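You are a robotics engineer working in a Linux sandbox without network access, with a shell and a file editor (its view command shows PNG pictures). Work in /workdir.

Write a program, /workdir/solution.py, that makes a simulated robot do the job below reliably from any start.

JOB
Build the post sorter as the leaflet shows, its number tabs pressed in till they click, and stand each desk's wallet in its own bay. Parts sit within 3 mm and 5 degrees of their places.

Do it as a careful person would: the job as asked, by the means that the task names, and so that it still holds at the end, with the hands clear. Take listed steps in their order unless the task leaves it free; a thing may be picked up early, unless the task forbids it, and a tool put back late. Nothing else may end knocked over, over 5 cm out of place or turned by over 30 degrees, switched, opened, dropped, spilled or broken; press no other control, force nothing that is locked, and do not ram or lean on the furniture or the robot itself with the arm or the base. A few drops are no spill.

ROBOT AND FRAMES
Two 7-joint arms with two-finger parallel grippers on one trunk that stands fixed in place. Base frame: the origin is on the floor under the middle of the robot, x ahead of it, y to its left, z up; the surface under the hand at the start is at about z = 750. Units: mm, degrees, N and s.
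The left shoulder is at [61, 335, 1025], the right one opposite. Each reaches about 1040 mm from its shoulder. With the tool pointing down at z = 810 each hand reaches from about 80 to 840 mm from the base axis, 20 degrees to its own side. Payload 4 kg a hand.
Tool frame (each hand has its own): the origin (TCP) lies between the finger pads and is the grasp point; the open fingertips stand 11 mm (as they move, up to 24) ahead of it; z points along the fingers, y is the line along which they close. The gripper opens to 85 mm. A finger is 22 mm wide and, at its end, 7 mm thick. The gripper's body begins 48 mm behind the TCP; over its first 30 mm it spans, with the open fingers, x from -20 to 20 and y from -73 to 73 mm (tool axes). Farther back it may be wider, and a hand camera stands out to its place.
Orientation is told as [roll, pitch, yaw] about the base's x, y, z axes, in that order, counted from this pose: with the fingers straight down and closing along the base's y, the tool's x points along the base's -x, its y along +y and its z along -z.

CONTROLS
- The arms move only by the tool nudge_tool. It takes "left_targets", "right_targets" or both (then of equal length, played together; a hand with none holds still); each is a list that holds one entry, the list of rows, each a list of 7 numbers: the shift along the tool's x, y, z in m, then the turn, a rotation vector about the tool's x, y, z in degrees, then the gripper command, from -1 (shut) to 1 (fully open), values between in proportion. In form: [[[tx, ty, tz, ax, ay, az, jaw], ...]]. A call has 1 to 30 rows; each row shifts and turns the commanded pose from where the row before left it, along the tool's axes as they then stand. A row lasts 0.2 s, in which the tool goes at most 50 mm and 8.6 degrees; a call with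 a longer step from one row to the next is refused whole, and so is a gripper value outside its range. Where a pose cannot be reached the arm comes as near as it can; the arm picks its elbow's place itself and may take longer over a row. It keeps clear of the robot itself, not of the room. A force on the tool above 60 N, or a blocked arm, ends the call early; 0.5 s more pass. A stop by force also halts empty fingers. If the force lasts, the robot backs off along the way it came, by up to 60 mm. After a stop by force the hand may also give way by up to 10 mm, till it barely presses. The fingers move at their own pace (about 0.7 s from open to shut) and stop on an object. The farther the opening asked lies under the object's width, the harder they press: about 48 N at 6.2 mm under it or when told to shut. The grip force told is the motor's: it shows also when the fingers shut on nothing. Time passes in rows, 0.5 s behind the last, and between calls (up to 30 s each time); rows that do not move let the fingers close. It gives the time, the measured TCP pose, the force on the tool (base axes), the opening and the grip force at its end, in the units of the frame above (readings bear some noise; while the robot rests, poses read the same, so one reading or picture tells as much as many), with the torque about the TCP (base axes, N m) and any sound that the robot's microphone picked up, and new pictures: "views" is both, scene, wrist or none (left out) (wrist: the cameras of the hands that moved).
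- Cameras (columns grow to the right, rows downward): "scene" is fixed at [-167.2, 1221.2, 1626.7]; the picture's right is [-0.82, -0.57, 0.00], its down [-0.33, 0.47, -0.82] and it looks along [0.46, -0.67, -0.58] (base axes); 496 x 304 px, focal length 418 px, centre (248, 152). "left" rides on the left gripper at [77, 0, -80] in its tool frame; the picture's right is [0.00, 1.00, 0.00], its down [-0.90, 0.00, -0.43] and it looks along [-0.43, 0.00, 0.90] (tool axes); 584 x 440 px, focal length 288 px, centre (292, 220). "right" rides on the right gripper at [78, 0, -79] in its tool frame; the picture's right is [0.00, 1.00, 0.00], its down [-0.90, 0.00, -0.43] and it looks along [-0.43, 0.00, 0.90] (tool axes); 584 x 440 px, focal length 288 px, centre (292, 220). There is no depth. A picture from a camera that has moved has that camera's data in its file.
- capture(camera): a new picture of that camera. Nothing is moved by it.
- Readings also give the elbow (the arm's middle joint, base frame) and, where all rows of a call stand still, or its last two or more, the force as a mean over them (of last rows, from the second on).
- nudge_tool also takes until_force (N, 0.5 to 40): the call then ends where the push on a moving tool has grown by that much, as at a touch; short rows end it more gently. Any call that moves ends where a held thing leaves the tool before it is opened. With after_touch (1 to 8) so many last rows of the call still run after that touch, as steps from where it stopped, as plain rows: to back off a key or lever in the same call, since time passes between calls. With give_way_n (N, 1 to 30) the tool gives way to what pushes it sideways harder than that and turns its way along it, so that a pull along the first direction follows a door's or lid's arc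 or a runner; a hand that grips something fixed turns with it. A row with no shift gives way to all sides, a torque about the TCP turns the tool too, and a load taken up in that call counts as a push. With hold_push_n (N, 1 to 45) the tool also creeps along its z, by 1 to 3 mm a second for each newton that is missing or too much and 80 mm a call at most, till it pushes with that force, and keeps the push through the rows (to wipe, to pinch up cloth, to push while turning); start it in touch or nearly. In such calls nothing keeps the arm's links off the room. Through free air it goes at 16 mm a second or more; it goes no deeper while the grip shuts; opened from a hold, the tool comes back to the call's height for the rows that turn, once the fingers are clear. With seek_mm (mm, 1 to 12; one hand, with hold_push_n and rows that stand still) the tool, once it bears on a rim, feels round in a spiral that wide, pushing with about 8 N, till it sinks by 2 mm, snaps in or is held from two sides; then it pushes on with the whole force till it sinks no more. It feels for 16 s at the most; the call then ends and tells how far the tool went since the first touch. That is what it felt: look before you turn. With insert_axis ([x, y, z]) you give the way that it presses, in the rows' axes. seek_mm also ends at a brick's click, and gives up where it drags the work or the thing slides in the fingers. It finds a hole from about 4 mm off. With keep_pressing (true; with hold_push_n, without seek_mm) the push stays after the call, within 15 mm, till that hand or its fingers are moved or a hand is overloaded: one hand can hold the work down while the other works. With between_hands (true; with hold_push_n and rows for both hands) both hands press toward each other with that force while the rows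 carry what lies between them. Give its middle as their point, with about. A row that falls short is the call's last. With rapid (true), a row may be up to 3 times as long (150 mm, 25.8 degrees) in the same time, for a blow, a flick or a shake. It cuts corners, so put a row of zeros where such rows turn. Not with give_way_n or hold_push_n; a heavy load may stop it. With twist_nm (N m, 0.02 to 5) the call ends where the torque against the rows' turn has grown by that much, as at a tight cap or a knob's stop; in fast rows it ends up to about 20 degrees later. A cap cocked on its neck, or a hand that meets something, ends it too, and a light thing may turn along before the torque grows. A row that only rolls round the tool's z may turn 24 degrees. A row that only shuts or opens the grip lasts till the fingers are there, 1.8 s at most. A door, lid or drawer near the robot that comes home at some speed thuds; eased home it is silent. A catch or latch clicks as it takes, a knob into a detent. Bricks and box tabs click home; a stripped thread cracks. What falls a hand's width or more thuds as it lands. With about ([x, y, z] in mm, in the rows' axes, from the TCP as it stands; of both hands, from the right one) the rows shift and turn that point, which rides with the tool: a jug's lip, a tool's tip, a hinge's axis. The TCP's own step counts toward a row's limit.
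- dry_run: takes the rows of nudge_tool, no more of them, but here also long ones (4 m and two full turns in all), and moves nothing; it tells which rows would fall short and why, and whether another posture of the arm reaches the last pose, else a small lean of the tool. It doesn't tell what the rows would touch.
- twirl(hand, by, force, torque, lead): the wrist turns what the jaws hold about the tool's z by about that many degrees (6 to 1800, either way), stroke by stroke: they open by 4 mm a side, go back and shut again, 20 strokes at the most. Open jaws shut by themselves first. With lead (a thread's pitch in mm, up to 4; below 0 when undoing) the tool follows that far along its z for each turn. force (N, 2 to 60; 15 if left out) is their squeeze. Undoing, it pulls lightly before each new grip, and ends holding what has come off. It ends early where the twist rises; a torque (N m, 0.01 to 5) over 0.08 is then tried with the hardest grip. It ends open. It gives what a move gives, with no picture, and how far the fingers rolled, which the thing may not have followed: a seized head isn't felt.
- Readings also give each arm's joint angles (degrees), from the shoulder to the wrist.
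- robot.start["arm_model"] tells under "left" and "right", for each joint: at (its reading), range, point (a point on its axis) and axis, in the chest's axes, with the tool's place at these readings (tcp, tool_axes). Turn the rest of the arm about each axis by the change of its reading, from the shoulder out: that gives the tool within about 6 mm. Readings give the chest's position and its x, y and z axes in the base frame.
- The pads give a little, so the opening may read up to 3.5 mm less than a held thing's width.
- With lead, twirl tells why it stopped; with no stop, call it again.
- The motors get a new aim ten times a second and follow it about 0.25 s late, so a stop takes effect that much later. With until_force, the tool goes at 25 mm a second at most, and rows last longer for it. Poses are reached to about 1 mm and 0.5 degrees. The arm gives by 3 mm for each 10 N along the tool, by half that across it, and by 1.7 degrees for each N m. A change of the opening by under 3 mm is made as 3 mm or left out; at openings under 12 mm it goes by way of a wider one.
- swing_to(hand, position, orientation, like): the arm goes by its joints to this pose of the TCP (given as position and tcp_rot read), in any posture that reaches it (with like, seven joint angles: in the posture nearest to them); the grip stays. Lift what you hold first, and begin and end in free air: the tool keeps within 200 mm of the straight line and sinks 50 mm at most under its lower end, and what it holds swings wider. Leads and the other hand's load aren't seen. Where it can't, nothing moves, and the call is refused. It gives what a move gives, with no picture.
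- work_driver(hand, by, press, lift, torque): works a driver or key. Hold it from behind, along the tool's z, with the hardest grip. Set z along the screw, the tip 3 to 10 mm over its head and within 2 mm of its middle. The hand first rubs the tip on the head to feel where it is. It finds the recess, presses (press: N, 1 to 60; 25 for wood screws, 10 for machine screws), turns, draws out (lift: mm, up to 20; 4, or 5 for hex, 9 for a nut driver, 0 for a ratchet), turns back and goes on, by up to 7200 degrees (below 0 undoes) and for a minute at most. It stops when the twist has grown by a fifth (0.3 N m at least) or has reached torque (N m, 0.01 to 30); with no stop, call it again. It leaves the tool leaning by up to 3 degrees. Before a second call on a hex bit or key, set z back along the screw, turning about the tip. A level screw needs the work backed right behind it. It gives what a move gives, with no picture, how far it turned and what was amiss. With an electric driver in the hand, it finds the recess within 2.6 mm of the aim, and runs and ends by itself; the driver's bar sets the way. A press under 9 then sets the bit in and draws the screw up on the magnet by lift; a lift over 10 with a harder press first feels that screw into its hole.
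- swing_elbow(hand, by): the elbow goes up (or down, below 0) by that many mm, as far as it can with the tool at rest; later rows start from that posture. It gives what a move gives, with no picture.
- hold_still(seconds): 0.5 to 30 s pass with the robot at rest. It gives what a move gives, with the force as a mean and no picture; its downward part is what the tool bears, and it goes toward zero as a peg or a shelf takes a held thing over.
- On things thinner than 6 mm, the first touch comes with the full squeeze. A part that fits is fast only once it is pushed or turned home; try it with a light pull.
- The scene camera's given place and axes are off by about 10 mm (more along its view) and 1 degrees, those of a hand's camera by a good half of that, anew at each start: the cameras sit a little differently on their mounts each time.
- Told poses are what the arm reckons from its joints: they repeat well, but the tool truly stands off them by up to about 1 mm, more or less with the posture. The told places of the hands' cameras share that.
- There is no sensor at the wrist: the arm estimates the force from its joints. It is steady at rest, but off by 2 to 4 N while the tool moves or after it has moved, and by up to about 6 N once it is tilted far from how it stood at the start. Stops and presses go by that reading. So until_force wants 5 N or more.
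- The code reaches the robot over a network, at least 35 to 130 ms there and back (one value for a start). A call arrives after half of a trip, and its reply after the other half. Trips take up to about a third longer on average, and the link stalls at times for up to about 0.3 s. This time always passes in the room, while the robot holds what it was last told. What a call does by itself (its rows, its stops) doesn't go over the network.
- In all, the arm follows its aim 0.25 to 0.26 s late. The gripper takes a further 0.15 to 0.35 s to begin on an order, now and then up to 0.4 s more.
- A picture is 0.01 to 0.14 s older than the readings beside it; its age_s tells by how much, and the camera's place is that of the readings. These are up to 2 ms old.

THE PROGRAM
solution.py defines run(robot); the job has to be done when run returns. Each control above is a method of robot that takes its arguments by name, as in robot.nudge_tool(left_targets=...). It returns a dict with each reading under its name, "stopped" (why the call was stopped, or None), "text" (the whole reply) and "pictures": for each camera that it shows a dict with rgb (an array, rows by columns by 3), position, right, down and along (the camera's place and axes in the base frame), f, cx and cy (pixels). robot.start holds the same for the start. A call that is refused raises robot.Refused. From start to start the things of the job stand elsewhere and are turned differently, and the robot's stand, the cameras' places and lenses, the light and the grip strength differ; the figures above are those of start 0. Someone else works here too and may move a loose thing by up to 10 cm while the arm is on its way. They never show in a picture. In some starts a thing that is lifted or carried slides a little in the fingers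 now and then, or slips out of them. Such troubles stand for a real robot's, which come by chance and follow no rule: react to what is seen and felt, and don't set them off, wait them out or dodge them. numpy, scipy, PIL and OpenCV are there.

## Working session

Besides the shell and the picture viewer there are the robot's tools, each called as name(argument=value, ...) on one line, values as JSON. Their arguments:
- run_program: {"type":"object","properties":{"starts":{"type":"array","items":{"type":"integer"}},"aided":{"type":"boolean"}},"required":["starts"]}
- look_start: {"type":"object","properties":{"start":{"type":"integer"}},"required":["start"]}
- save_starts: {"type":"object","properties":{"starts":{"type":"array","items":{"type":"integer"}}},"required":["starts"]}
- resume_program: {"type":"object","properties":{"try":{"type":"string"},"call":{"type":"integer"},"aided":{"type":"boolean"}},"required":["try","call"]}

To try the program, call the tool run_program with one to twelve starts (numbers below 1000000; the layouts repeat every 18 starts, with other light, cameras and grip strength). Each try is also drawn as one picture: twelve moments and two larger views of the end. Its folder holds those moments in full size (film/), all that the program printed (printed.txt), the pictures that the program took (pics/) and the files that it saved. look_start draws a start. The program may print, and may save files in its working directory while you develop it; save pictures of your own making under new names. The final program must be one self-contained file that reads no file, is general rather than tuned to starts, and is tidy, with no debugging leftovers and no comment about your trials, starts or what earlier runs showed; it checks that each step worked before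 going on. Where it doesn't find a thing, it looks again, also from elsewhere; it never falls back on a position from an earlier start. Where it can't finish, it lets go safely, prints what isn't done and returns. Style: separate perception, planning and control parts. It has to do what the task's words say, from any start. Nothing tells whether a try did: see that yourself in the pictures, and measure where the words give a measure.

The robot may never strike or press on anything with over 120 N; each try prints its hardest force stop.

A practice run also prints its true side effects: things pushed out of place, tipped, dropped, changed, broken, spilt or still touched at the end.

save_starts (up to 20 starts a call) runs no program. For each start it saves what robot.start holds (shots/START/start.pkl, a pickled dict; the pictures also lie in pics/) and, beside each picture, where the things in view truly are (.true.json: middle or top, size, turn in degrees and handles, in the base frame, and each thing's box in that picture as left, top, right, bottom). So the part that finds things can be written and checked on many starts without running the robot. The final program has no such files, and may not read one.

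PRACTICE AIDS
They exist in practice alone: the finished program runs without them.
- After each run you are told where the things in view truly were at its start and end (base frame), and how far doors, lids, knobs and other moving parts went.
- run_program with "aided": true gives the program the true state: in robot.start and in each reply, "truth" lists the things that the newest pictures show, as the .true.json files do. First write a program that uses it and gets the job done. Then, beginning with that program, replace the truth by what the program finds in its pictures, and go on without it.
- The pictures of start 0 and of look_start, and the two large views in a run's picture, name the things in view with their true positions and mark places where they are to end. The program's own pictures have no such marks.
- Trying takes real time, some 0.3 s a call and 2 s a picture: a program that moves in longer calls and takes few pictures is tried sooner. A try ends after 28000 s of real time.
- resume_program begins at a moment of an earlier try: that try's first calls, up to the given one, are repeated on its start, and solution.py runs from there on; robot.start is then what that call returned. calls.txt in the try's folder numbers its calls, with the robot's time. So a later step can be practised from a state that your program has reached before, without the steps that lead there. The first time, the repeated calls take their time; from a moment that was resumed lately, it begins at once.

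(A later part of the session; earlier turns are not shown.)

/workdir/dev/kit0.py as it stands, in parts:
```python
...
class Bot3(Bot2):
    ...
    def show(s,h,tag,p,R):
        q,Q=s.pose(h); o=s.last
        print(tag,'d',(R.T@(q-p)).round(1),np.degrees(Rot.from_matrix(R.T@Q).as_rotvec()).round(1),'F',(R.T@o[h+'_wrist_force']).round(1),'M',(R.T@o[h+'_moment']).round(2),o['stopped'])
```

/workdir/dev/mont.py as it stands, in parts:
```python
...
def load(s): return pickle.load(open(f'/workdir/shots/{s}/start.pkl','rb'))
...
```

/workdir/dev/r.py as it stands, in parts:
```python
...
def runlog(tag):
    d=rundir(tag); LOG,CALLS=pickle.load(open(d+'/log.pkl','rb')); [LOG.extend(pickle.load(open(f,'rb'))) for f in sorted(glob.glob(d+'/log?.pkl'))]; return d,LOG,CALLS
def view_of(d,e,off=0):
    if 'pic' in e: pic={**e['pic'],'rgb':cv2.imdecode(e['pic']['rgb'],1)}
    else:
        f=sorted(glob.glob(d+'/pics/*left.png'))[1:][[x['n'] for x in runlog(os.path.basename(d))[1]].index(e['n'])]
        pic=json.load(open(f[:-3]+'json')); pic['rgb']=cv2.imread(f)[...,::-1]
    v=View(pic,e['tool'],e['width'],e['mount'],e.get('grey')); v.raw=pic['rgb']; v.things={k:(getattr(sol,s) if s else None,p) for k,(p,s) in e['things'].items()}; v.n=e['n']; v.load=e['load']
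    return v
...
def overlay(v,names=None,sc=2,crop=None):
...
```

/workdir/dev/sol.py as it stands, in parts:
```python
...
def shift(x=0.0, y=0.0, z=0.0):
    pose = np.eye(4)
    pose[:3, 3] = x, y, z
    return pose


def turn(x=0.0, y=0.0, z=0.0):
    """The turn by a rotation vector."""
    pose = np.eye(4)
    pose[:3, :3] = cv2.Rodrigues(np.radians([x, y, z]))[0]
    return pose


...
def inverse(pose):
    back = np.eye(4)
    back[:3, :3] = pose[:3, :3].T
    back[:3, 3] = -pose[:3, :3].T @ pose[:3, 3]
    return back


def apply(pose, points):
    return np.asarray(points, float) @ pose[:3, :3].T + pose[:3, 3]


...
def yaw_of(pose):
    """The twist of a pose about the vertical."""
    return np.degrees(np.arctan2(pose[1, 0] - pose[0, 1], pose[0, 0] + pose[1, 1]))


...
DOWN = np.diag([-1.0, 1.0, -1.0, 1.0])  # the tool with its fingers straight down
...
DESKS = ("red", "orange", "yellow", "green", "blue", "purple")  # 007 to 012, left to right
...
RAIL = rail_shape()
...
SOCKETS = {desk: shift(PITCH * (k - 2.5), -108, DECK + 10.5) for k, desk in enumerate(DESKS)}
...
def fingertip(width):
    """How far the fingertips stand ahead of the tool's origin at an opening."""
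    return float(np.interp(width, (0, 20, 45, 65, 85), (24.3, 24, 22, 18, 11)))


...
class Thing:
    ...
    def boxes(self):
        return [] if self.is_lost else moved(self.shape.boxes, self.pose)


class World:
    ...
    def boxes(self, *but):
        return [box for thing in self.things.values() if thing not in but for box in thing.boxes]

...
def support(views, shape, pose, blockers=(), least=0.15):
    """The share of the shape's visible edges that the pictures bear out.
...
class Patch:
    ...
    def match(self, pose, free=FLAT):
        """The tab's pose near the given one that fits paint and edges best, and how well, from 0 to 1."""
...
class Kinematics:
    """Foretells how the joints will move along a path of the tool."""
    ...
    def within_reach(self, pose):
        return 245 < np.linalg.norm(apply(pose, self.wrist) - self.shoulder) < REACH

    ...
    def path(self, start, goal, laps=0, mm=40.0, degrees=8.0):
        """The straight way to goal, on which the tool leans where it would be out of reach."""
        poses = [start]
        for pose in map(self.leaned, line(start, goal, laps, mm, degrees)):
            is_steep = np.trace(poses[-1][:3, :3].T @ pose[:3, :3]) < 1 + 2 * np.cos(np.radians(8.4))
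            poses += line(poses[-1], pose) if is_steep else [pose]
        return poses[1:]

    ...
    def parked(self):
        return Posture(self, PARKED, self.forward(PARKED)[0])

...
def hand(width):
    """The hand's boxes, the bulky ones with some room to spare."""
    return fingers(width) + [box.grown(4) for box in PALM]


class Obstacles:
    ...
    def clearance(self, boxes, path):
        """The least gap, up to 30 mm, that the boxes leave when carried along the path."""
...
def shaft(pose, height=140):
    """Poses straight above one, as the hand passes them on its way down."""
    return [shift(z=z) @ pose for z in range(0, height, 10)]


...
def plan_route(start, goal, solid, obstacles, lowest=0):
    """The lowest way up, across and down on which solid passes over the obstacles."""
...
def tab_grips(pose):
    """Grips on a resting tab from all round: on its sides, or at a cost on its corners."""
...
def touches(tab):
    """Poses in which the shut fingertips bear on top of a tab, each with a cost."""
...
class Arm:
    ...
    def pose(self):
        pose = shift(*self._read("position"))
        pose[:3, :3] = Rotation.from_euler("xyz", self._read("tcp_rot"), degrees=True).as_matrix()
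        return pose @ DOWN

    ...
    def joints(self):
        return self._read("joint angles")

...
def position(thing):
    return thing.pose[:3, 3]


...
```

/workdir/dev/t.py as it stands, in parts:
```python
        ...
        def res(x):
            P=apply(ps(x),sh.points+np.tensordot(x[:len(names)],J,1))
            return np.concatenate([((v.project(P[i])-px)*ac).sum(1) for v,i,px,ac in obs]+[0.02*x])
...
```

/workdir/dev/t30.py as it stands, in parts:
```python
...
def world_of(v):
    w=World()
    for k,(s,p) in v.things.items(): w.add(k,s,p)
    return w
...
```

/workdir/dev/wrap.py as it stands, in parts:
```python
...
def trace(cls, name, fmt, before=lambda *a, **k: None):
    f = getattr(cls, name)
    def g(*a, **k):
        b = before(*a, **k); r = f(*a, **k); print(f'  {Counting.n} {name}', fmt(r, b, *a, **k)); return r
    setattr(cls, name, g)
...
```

```bash
cd /workdir && python - <<'EOF' 2>&1 | tail -5
import sys; sys.path.insert(0,'dev')
from r import *
ims=[]
for tag,ns in (('022_start28',(245,251)),('022_start31',(354,360,371,644,377,792))):
    d,LOG,_=runlog(tag); L={e['n']:e for e in LOG}
    for n in ns: ims.append(overlay(view_of(d,L[n]),['tab'],0.68))
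show(ims,4)
EOF
```

```text
(no output)
```

View /workdir/v/a.png

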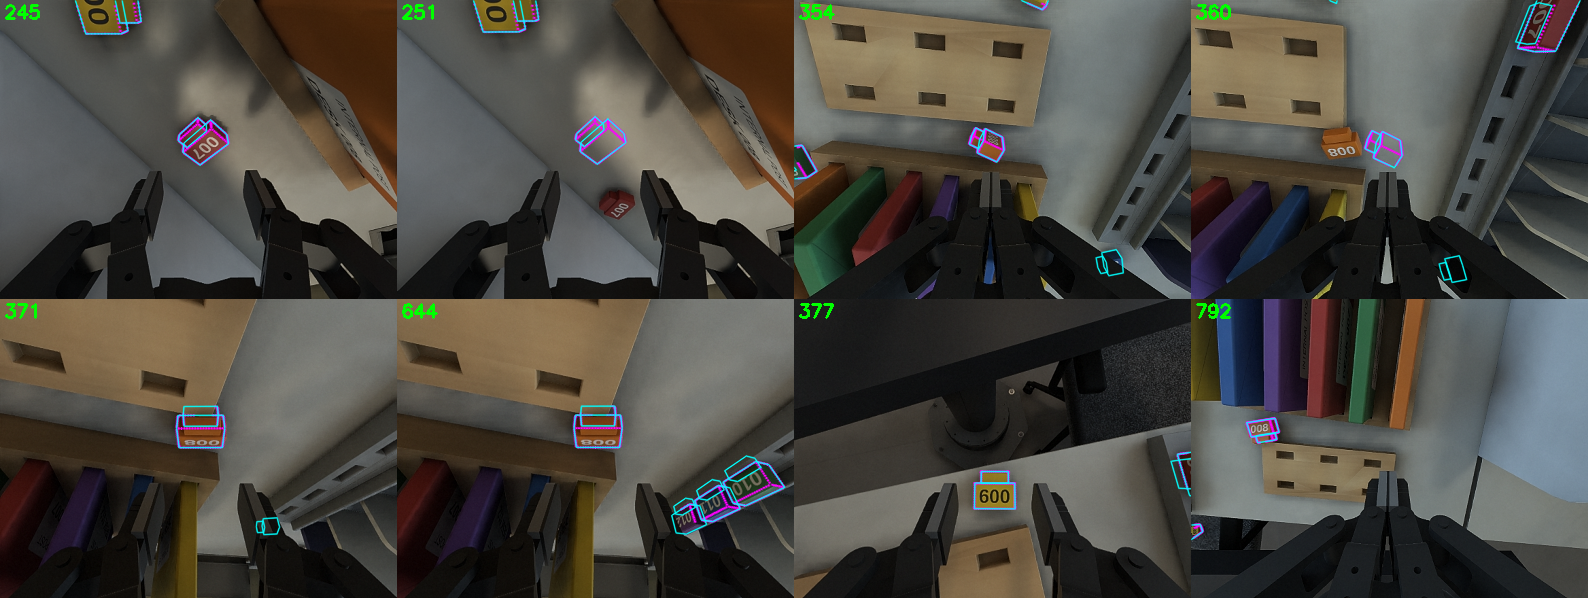

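```bash
cd /workdir && python dev/t30.py 022_start31:371:orange 022_start31:644:orange 022_start31:792:yellow 022_start28:245:red 2>&1 | cut -c1-200 | head; cp v/a.png v/b.png; python - <<'EOF' 2>&1 | tail -22
import sys; sys.path.insert(0,'dev')
from r import *
d,LOG,_=runlog('022_start31'); L={e['n']:e for e in LOG}
print([(e['n'],e['side'][0]) for e in LOG if 644<e['n']<800])
for k,(p,s) in LOG[-1]['things'].items():
    if k in('base','stand','desk','rack of wallets','yellow tab','orange tab'): print(k,p[:3,3].round(),round(yaw_of(p)),p[2,:3].round(1))
ns=[e['n'] for e in LOG if 644<e['n']<800]
ims=[overlay(view_of(d,L[n]),['tab'],0.68) for n in (ns[0],ns[1],ns[-4],ns[-3])]
show(ims,4)
d,LOG,_=runlog('022_start28')
for k,(p,s) in LOG[-1]['things'].items():
    if k in('base','stand','desk','rack of wallets','red tab'): print(k,p[:3,3].round(),round(yaw_of(p)),p[2,:3].round(1))
EOF
```

```text
371 orange [442.4  -6.9 757. ] up 0.0 score 0.55 ov 0.73 6.5 hsv [24.24  0.8   1.31] [31.26  0.47  1.24] spot 0.56 [ 2.  0.  6.  0. 22.  0.]
644 orange [442.6  -6.2 757. ] up 0.0 score 0.56 ov 0.68 3.0 hsv [24.91  0.81  1.32] [31.58  0.47  1.27] spot 0.59 [ -1.   0.   0.   0. 171.   0.]
792 yellow [266.  145.8 760.5] up -1.0 score 0.68 ov 0.8 2.5 hsv [30.71  0.21  1.31] [336.62   0.01   1.27] spot 0.78 [-0.  0.  0.  0. -0.  0.]
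245 red [ 608.7 -130.2  757. ] up 0.0 score 0.8 ov 0.92 0.4 hsv [8.38 0.47 1.3 ] [33.4   0.19  1.36] spot 0.79 [-0.  0. -0. -0.  1.  0.]
[(648, 'l'), (651, 'l'), (654, 'l'), (659, 'r'), (664, 'l'), (670, 'r'), (675, 'l'), (678, 'l'), (683, 'r'), (688, 'l'), (691, 'l'), (694, 'l'), (697, 'l'), (700, 'l'), (703, 'l'), (706, 'l'), (711, 'r'), (716, 'l'), (722, 'r'), (727, 'l'), (730, 'l'), (735, 'r'), (740, 'l'), (743, 'l'), (746, 'l'), (749, 'l'), (752, 'l'), (756, 'l'), (760, 'l'), (764, 'l'), (768, 'l'), (771, 'l'), (774, 'l'), (779, 'r'), (784, 'l'), (790, 'r'), (792, 'r'), (798, 'l')]
base [458. 236. 750.] -9 [0. 0. 1.]
rack of wallets [ 549. -115.  750.] 82 [0. 0. 1.]
stand [372. -98. 750.] 85 [0. 0. 1.]
desk [ 250. -322.  750.] -5 [0. 0. 1.]
orange tab [443.  -6. 757.] 99 [0. 1. 0.]
yellow tab [266. 146. 760.] -97 [ 0.  0. -1.]
base [443. 342. 750.] -81 [0. 0. 1.]
rack of wallets [577.  56. 750.] -73 [0. 0. 1.]
stand [363.   7. 750.] -84 [0. 0. 1.]
desk [ 289. -236.  750.] 6 [0. 0. 1.]
red tab [ 698. -151.  757.] 123 [0. 1. 0.]
```

View /workdir/v/a.png

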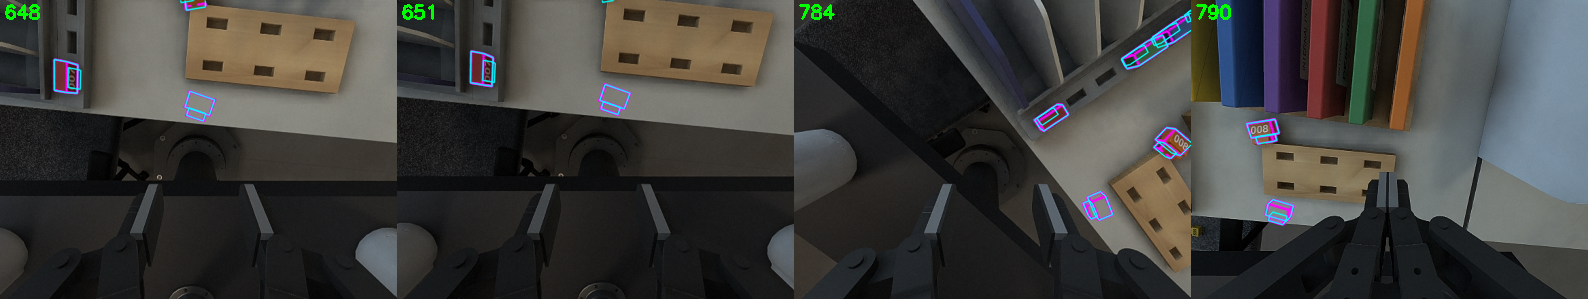

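View /workdir/v/b.png

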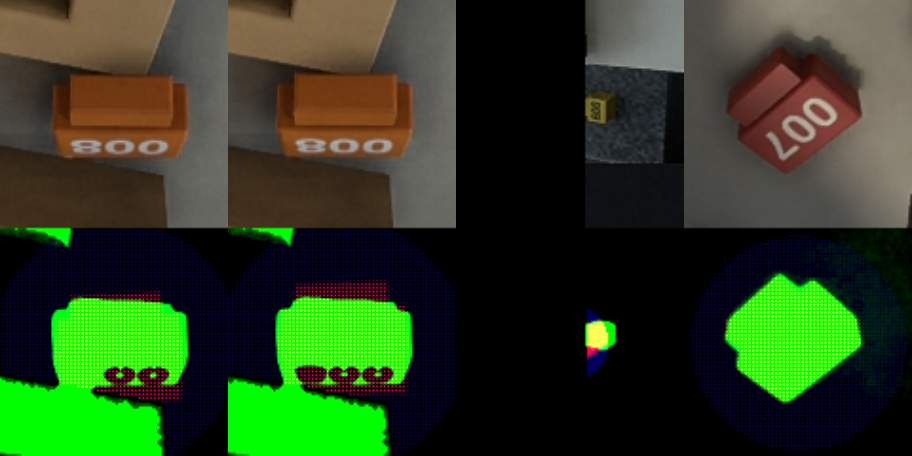

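```bash
cd /workdir && cat > dev/drops.py <<'EOF'
from r import *
import re
for tag in sys.argv[1:]:
    try: d,LOG,C=runlog(tag)
    except Exception as e: print(tag,'no log'); continue
    C={c[0]:c for c in C}; T=open(d+'/trace.txt').read().split('\n'); D=inverse(LOG[-1]['things']['desk'][0])
    for i,l in enumerate(T):
        if 'tab slipped' not in l: continue
        name=l.split(':')[0]
        m=next(m for x in T[:i][::-1] if (m:=re.match(r'  (\d+) take (.*) (left|right) tilt (\d+)',x))); n0=int(m[1]); h=m[3]
        n=n0
        while C[n][1]=='capture' or (C[n][3][h+'_finger_force']>8 and C[n][3][h+'_width']>1.5): n+=1
        nx=next((int(x.split()[0]) for x in T[i:] if 'confirm '+name in x),None)
        land=next((e['things'][name][0] for e in LOG if e['n']==nx),None)
        f=lambda p: apply(D,p).round().astype(int).tolist()
        print(tag[-2:],name,'tilt',m[4],'calls',n-n0,'dt',round(C[n][3]['time']-C[n0][3]['time'],1),'take',f(C[n0][3][h+'_position']),'lost',f(C[n][3][h+'_position']),'land',land is not None and (f(land[:3,3]),land[2,:3].round(1)))
EOF
python dev/drops.py 019_start0 020_start0 021_start21 022_start{30,31,33,34} 2>&1 | head -20; python - <<'EOF' 2>&1 | head -30
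import sys; sys.path.insert(0,'/workdir/dev')
from r import *
for f in sorted(glob.glob('/workdir/runs/02[12]_*/ck_survey.pkl')):
    th={t[0]:t[2] for t in pickle.load(open(f,'rb'))[1]['things']}; D=inverse(th['desk'])
    x=lambda p:int((D@p)[0,3])
    print(f[23:25],'stand',x(th['stand']),'sockets',[x(th['base']@SOCKETS[k]) for k in ('red','purple')],'tabs',sorted(x(th[k+' tab']) for k in DESKS),'rail',x(th['rail']))
EOF
```

```text
019_start0 no log
21 blue tab tilt 0 calls 2 dt 3.3 take [102, 267, 54] lost [106, 296, 120] land ([126, 324, 20], array([0., 1., 0.]))
21 orange tab tilt 0 calls 2 dt 3.1 take [100, 266, 55] lost [105, 317, 120] land ([103, 299, 34], array([0., 0., 1.]))
30 orange tab tilt 35 calls 4 dt 16.2 take [67, 120, 28] lost [91, 183, 60] land ([92, 170, 20], array([0., 1., 0.]))
30 purple tab tilt 0 calls 2 dt 4.3 take [106, 197, 54] lost [111, 274, 119] land ([108, 376, 7], array([0., 1., 0.]))
31 orange tab tilt 0 calls 2 dt 2.9 take [101, 201, 55] lost [93, 338, 120] land ([163, 293, 17], array([-1.,  0.,  0.]))
31 yellow tab tilt 35 calls 1 dt 1.1 take [36, 310, 28] lost [37, 310, 80] land ([-29, 467, 10], array([ 0.,  0., -1.]))
31 green tab tilt 45 calls 2 dt 7.4 take [93, 271, 40] lost [91, 225, 179] land ([180, 43, 7], array([0., 1., 0.]))
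33 red tab tilt 0 calls 2 dt 3.5 take [100, 201, 55] lost [110, 308, 180] land ([92, 290, 20], array([0., 1., 0.]))
34 purple tab tilt 35 calls 1 dt 1.2 take [217, 104, 29] lost [218, 104, 81] land ([204, 107, 7], array([0., 1., 0.]))
19 stand 100 sockets [173, 166] tabs [26, 27, 41, 57, 86, 262] rail 71
20 stand 84 sockets [127, 117] tabs [21, 58, 78, 147, 249, 486] rail 67
21 stand 100 sockets [124, 129] tabs [24, 30, 60, 102, 153, 279] rail 124
23 stand 100 sockets [98, 98] tabs [18, 27, 28, 53, 165, 384] rail 90
24 stand 100 sockets [108, 138] tabs [24, 43, 44, 55, 112, 267] rail 75
26 stand 100 sockets [94, 97] tabs [23, 30, 34, 42, 56, 120] rail 78
27 stand 100 sockets [350, 140] tabs [29, 38, 44, 55, 157, 369] rail 48
28 stand 100 sockets [102, 112] tabs [13, 37, 46, 60, 209, 328] rail 103
29 stand 100 sockets [145, 120] tabs [27, 35, 43, 47, 52, 127] rail 52
30 stand 100 sockets [108, 121] tabs [20, 28, 50, 68, 76, 138] rail 50
31 stand 99 sockets [44, 254] tabs [27, 40, 58, 76, 211, 341] rail 101
32 stand 100 sockets [357, 382] tabs [28, 29, 32, 32, 44, 257] rail 80
33 stand 99 sockets [143, 110] tabs [32, 35, 35, 52, 130, 343] rail 94
34 stand 100 sockets [362, 152] tabs [34, 37, 46, 52, 199, 225] rail 180
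35 stand 100 sockets [167, 375] tabs [18, 53, 55, 66, 184, 232] rail 97
```

```bash
cd /workdir && cat > dev/t41.py <<'EOF'
from t30 import *
import time
d,LOG,C=runlog('022_start28'); L={e['n']:e for e in LOG}
w=world_of(view_of(d,L[257])); tab=w['red tab']; st=pickle.load(open('/workdir/shots/10/start.pkl','rb'))
ob=Obstacles(w.boxes(tab))
for side in ('left','right'):
    K=Kinematics(st,side); n=[0,0,0,0]
    for g in tab_grips(tab.pose):
        p=tab.pose@g.tool; n[0]+=1
        if not K.within_reach(p): continue
        n[1]+=1
        gap=ob.clearance(hand(g.opening),shaft(p))
        if gap<=0: continue
        n[2]+=1; r=plan_route(K.parked(),p,hand(g.opening),ob)
        if n[2]<9: print(side,g.cost,round(gap,1),p[:3,2].round(2),round(r.room,1),r.end.joints.round())
    print(side,n,K.wrist)
    print('touch',sum(K.within_reach(t) and ob.clearance(hand(0),[t])>0 for t,c in touches(tab)))
for k,t in w.things.items():
    if 'tab' in k: print(k,apply(inverse(w['desk'].pose),position(t)).round())
EOF
python dev/t41.py 2>&1 | head -30; cat dev/fake.py | head -60
```

```text
left [880, 176, 0, 0] [   0.11    0.1  -309.5 ]
touch 0
right [880, 560, 0, 0] [  -0.06   -0.07 -309.5 ]
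touch 0
red tab [415.  39.   7.]
orange tab [ 38. 425.   7.]
yellow tab [210.  73.   7.]
green tab [60. 96.  7.]
blue tab [ 14. 349.   7.]
purple tab [ 47. 566.   7.]
from t import *
import sol
WS=pickle.load(open('/workdir/data/worlds.pkl','rb'))
class Fake:
    class Refused(Exception): pass
    def __init__(s,S):
        s.start=pickle.load(open(f'/workdir/shots/{S}/start.pkl','rb')); s.r={k:v for k,v in s.start.items() if k!='pictures'}; s.r['text']=''; s.r['heard']='snap'; s.t=0; s.swings=0; s.worst=99
        s.K={h:Kinematics(s.start,h) for h in('left','right')}; s.P={h:shift(*s.start[h+'_position'])@DOWN for h in s.K}; s.j={h:np.array(s.start[h+'_joint angles']) for h in s.K}
    def out(s,h):
        s.r.update({h+'_position':s.P[h][:3,3],h+'_tcp_rot':Rotation.from_matrix((s.P[h]@DOWN)[:3,:3]).as_euler('xyz',degrees=True),h+'_joint angles':s.j[h],'stopped':None}); return dict(s.r)
    def nudge_tool(s,left_targets=None,right_targets=None,**k):
        h='left' if left_targets else 'right'; rows=(left_targets or right_targets)[0]; s.t+=.2*len(rows)+.6
        for r in rows:
            assert np.linalg.norm(r[:3])<=.05 and np.linalg.norm(r[3:6])<=8.6,r
            if not ('until_force' in k and s.job.hands[h].load and s.P[h][2,3]<s.floor): s.P[h]=s.P[h]@nudge(np.r_[np.array(r[:3])*1000,r[3:6]])
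            s.j[h],room=s.K[h].follow(s.j[h],[s.P[h]]); lim=np.array(s.start['arm_model'][h]['range'])
            m=min((s.j[h]-lim[:,0]).min(),(lim[:,1]-s.j[h]).min()) if room>-1e9 else -99; s.where=(h,s.P[h][:3,3].round(),s.j[h].round()) if m<s.worst else s.where; s.worst=min(s.worst,m)
        w=(rows[-1][6]+1)*42.5; old=s.r[h+'_width']
        if s.closing: s.r[h+'_width'],s.r[h+'_finger_force']=s.closing,40; s.closing=None; s.t+=1
        elif w>old+1 or s.r[h+'_finger_force']<8: s.r[h+'_width'],s.r[h+'_finger_force']=w,0
        return s.out(h)
    closing=None; floor=0; where=None
    def swing_to(s,hand,position,orientation,like):
        s.t+=np.abs(s.j[hand]-like).max()/50+1; s.swings+=1; s.j[hand]=np.array(like,float); s.P[hand]=s.K[hand].forward(s.j[hand])[0]; return s.out(hand)
    def capture(s,camera): return {'pictures':{camera:None}}
class V:
    def __init__(s,p,tool,*a): s.tool=tool
    def shows(s,p): return np.ones(len(p))
    def colour_at(s,p): return np.ones(3)
def simulate(S,jit=0,verbose=False):
    rb=Fake(S); T={k:t.pose.copy() for k,t in WS[S].things.items()}
    if S==12: T['blue tab']=T['stand']@shift(*min(STAND_HOLES,key=lambda h:distance(T['stand']@shift(*h,23),T['blue tab'])),23.5)
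    if S==6: T['blue tab']=place(*T['blue tab'][:2,3],757,20)@turn(x=90)
    if jit:
        rng=np.random.default_rng(jit)
        for d in DESKS:
            if not is_upright(T[d+' tab']):
                for _ in range(200):
                    p=place(*(T[d+' tab'][:2,3]+rng.uniform(-40,40,2)),757,rng.uniform(0,360))@turn(x=90)
                    others=[b for k,t in WS[S].things.items() if k!=d+' tab' for b in moved(t.shape.boxes,T[k])]
                    if Obstacles(others).clearance(TAB.boxes,[shift(z=3)@p])>1.5 and (apply(inverse(T['desk']),p[:3,3])[:2]>22).all(): T[d+' tab']=p; break
    job=Job(rb); rb.job=job; job.hands={'left':job.left,'right':job.right}; sc=job.scout; log=[]
    sol.View=V; sol.calibrate=lambda v,b:v; sol.top_paint=lambda v,p:{**{d:distance(p,T[d+' wallet']) for d in DESKS},'navy':min(distance(p,T[f'plate {k}']) for k in(1,4))}
    cur=[None]; f0=sc.find
    def find(name,*a,**k): cur[0]={'rack of walls':'plate rack','rack of wallets':'wallet rack',"desk's corner":'desk'}.get(name,name); return f0(name,*a,**k)
    sc.find=find; sol.discover=lambda *a:[T[cur[0]]]; sol.locate=lambda v,s,g,*a:(g,1.); sol.fit=lambda v,s,p,*a:p; sol.support=lambda *a:1.
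    sol.spot_tab=lambda v,d,w:(w[d+' tab'].pose if d+' tab' in w.things else T[d+' tab'],1.); sc.confirm=sc.confirm_sorter=lambda *a:True; sc.measure_rail0=sc.measure_rail
    def mr():
        p=job.world['rail'].pose; sc.measure_rail0(); job.world['rail'].pose=p
    sc.measure_rail=mr
    def tilt(p): return round(float(np.degrees(np.arccos(-p[2,2]))))
    for arm in job.hands.values():
        def wrap_take(arm=arm,f=arm.take,g=arm.set_fingers,lo=arm.lower):
            def take(th,c):
                ob=Obstacles(job.world.boxes(th)); gap=min(ob.clearance(hand(c.opening),shaft(p@c.tool)) for p in(th.pose,arm.last.goal))
                log.append(f"{th.name[:3]}{'R' if arm.side=='right' else ''}{'L' if th.shape is TAB and not is_upright(arm.last.goal) else ''}"+(f't{tilt(th.pose@c.tool)}' if tilt(th.pose@c.tool) else '')+(f'(g{gap:.1f})' if gap<2.5 else '')+(f'[c{c.cost:.0f}]' if c.cost>7.5 else ''))
                def grip(w): rb.closing=c.width; g(w)
                arm.set_fingers=grip; f(th,c); arm.set_fingers=g
            def lower(goal,*a,**k): rb.floor=(goal@arm.hold)[2,3]+1; return lo(goal,*a,**k)
            def choose(*a,c=arm.choose): arm.last=c(*a); return arm.last
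```

```bash
cd /workdir && cat > dev/t41.py <<'EOF'
from t30 import *
import time
d,LOG,C=runlog('022_start28'); L={e['n']:e for e in LOG}
w=world_of(view_of(d,L[257])); tab=w['red tab']; st=pickle.load(open('/workdir/shots/10/start.pkl','rb'))
ob=Obstacles(w.boxes(tab)); D=inverse(w['desk'].pose)
print([apply(D@w['orange wallet'].pose,(0,y,0)).round() for y in (-80,80)],[apply(D@w['rack of wallets'].pose,(x,y,0)).round()[:2] for x in(-118,118) for y in (-92,92)])
K=Kinematics(st,'right'); res=[]
tips = np.array([(x, y, fingertip(0)) for x in (-11, 11) for y in (-6.5, 6.5)]); middle=np.r_[tab.pose[:2,3],764]
for yaw,roll,tilt in itertools.product(range(0,360,15),range(-40,41,8),range(-40,41,8)):
    T=turn(z=yaw)@DOWN@turn(roll,tilt); c=apply(T,tips); low=c[c[:,2]<c[:,2].min()+.3].mean(0); p=shift(*middle-low)@T
    res.append((round(ob.clearance(hand(0),[p]),1),yaw,roll,tilt,bool(K.within_reach(p)),p[:3,2].round(2).tolist()))
res.sort(reverse=True); print(*res[:4],sep='\n'); print(*[r for r in res if r[4]][:5],sep='\n')
EOF
python dev/t41.py 2>&1 | head -30; sed -n 60,100p dev/fake.py
```

```text
[array([256., 151., 118.]), array([414., 180., 118.])] [array([206., 358.]), array([386., 392.]), array([249., 126.]), array([430., 160.])]
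(14.0, 270, 32, -40, False, [-0.49, -0.61, -0.63])
(14.0, 270, 24, -32, False, [-0.39, -0.51, -0.77])
(14.0, 255, 24, -40, False, [-0.52, -0.51, -0.69])
(14.0, 255, 16, -40, False, [-0.41, -0.55, -0.73])
(11.5, 195, -32, -8, True, [0.01, -0.54, -0.84])
(11.5, 15, 32, 8, True, [0.01, -0.54, -0.84])
(10.5, 195, -32, 0, True, [0.14, -0.51, -0.85])
(10.5, 15, 32, 0, True, [0.14, -0.51, -0.85])
(9.8, 195, -32, 8, True, [0.26, -0.48, -0.84])
            def choose(*a,c=arm.choose): arm.last=c(*a); return arm.last
            def drag(th,tool,way): log.append(f'{th.name[:3]}DRAG{arm.side[0]}{np.linalg.norm(way[:3,3]):.0f}'); arm.move(tool); arm.move(way@tool); th.pose=way@th.pose; arm.rise(50)
            arm.drag=drag; arm.choose=choose; arm.take=take; arm.lower=lower
        wrap_take()
    t0=time.time(); sol.print=lambda *a:log.append('!!'+str(a[0])) if not str(a[0]).startswith('  ') else None
    try:
        sc.survey(); ts=rb.t
        for step,names in job.stages: job.work_through(step,names); log.append('|')
        job.left.park()
    except Trouble as e: log.append(f'STOP {e} {job.left.aim[:3].round(1).tolist()} {job.left.joints.round()}')
    return f"{S:2}/{jit} t={rb.t:.0f} cpu={time.time()-t0:.0f} swings={rb.swings} worst={rb.worst:.0f} {rb.where if rb.worst<3 else ''}"+' '.join(log).replace('div ','').replace('lef rig | | ','')
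if __name__=='__main__':
    from multiprocessing import Pool
    jit=int(sys.argv[1])
    def one(S):
        try: return simulate(S,jit)
        except Exception: import traceback; return traceback.format_exc()
    for s in Pool(2).imap(one,list(map(int,sys.argv[2:])) or range(18)): print(s,flush=True)
```

```bash
cd /workdir && for s in 29 33; do awk '/checkpoint s1/,/checkpoint s2/' runs/022_start$s/trace.txt | cut -c1-110 | head -14; done; python - <<'EOF' 2>&1 | tail -5
import sys; sys.path.insert(0,'dev')
from r import *
for tag,a,b in (('022_start29',200,240),('022_start33',250,290)):
    d,LOG,_=runlog(tag); print([e['n'] for e in LOG if a<e['n']<b])
EOF
```

```text
== checkpoint s1 call 198 t=321.8
  213 confirm rail True [-0.2, -0.3, 0.0, 0.0, 0.0, 0.0] sup 0.87
  215 take rail left tilt 0 w 12.0/12.0 cost 2 off [-0.2, 0.0, -0.6, 0.0, 0.0, 0.0] t=359
  220 confirm_sorter True [1.4, -0.3, 0.0, 0.0, 0.0, -0.1]
  222 lower above 0.4 err [0.4, -0.3, 0.5, -0.1, 0.2, -0.0] F [-0.7, -0.8, 10.1] 
  226 confirm_sorter True [-0.1, 0.5, 0.0, 0.0, 0.0, 0.0]
  226 confirm rail True [4.8, -0.0, 0.0, 0.0, 0.0, 0.0] sup 0.76
  229 confirm_sorter True [-0.5, -0.1, 0.0, 0.0, 0.0, -0.0]
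  229 confirm rail True [4.5, 0.2, 0.0, 0.0, 0.0, 0.1] sup 0.69
  232 confirm_sorter True [-0.1, 0.2, 0.0, 0.0, 0.0, -0.0]
  232 confirm rail True [5.2, 0.1, 0.0, 0.0, 0.0, -0.0] sup 0.69
rail: the rail is not seen in its place
  235 refind base [-0.0, -0.1, 0.0, 0.0, 0.0, -0.0]
  237 confirm_sorter True [-0.0, 0.0, 0.0, 0.0, 0.0, 0.0]
== checkpoint s1 call 269 t=456.1
rail: the rail is not where it was
  281 refind rail [-0.3, 0.0, 0.0, 0.0, 0.0, -0.0]
rail: the rail is not where it was
  290 refind rail [-0.8, 0.2, 0.0, 0.0, 0.0, 0.0]
rail: the rail is not where it was
  301 refind rail [0.4, 0.3, 0.0, 0.0, 0.0, -0.0]
rail: the rail is not where it was
  310 refind rail [0.2, 0.2, 0.0, 0.0, 0.0, 0.0]
rail: the rail is not where it was
  321 refind rail [-0.1, -0.2, 0.0, 0.0, 0.0, 0.1]
  331 confirm rail True [0.3, 0.3, 0.0, 0.0, 0.0, -0.0] sup 1.00
  333 take rail left tilt 0 w 12.0/12.0 cost 2 off [0.7, -0.0, -0.2, 0.0, 0.1, 0.0] t=567
  338 confirm_sorter True [-0.2, -0.4, 0.0, 0.0, 0.0, 0.0]
[205, 209, 213, 220, 226, 229, 232, 235, 237]
[252, 255, 258, 261, 264, 267, 270, 273, 277, 281, 284, 287]
```

```bash
cd /workdir && python - <<'EOF' 2>&1 | tail -5
import sys; sys.path.insert(0,'dev')
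from t30 import *
ims=[]
for tag,ns in (('022_start29',(226,229)),('022_start33',(273,277))):
    d,LOG,_=runlog(tag); L={e['n']:e for e in LOG}
    for n in ns:
        v=view_of(d,L[n])
        if tag[-2:]=='33': v.things['rail']=(RAIL,L[331]['things']['rail'][0])
        if n==229: v.things['rail']=(RAIL,L[226]['things']['rail'][0])
        ims.append(overlay(v,['rail'],1.2)); w=world_of(v); print(n,support([v],RAIL,w['rail'].pose,w.boxes(w['rail'])))
show(ims,2)
EOF
```

```text
226 0.6122747018710398
229 0.9494576385017162
273 0.5997033943679586
277 0.8252954399376363
```

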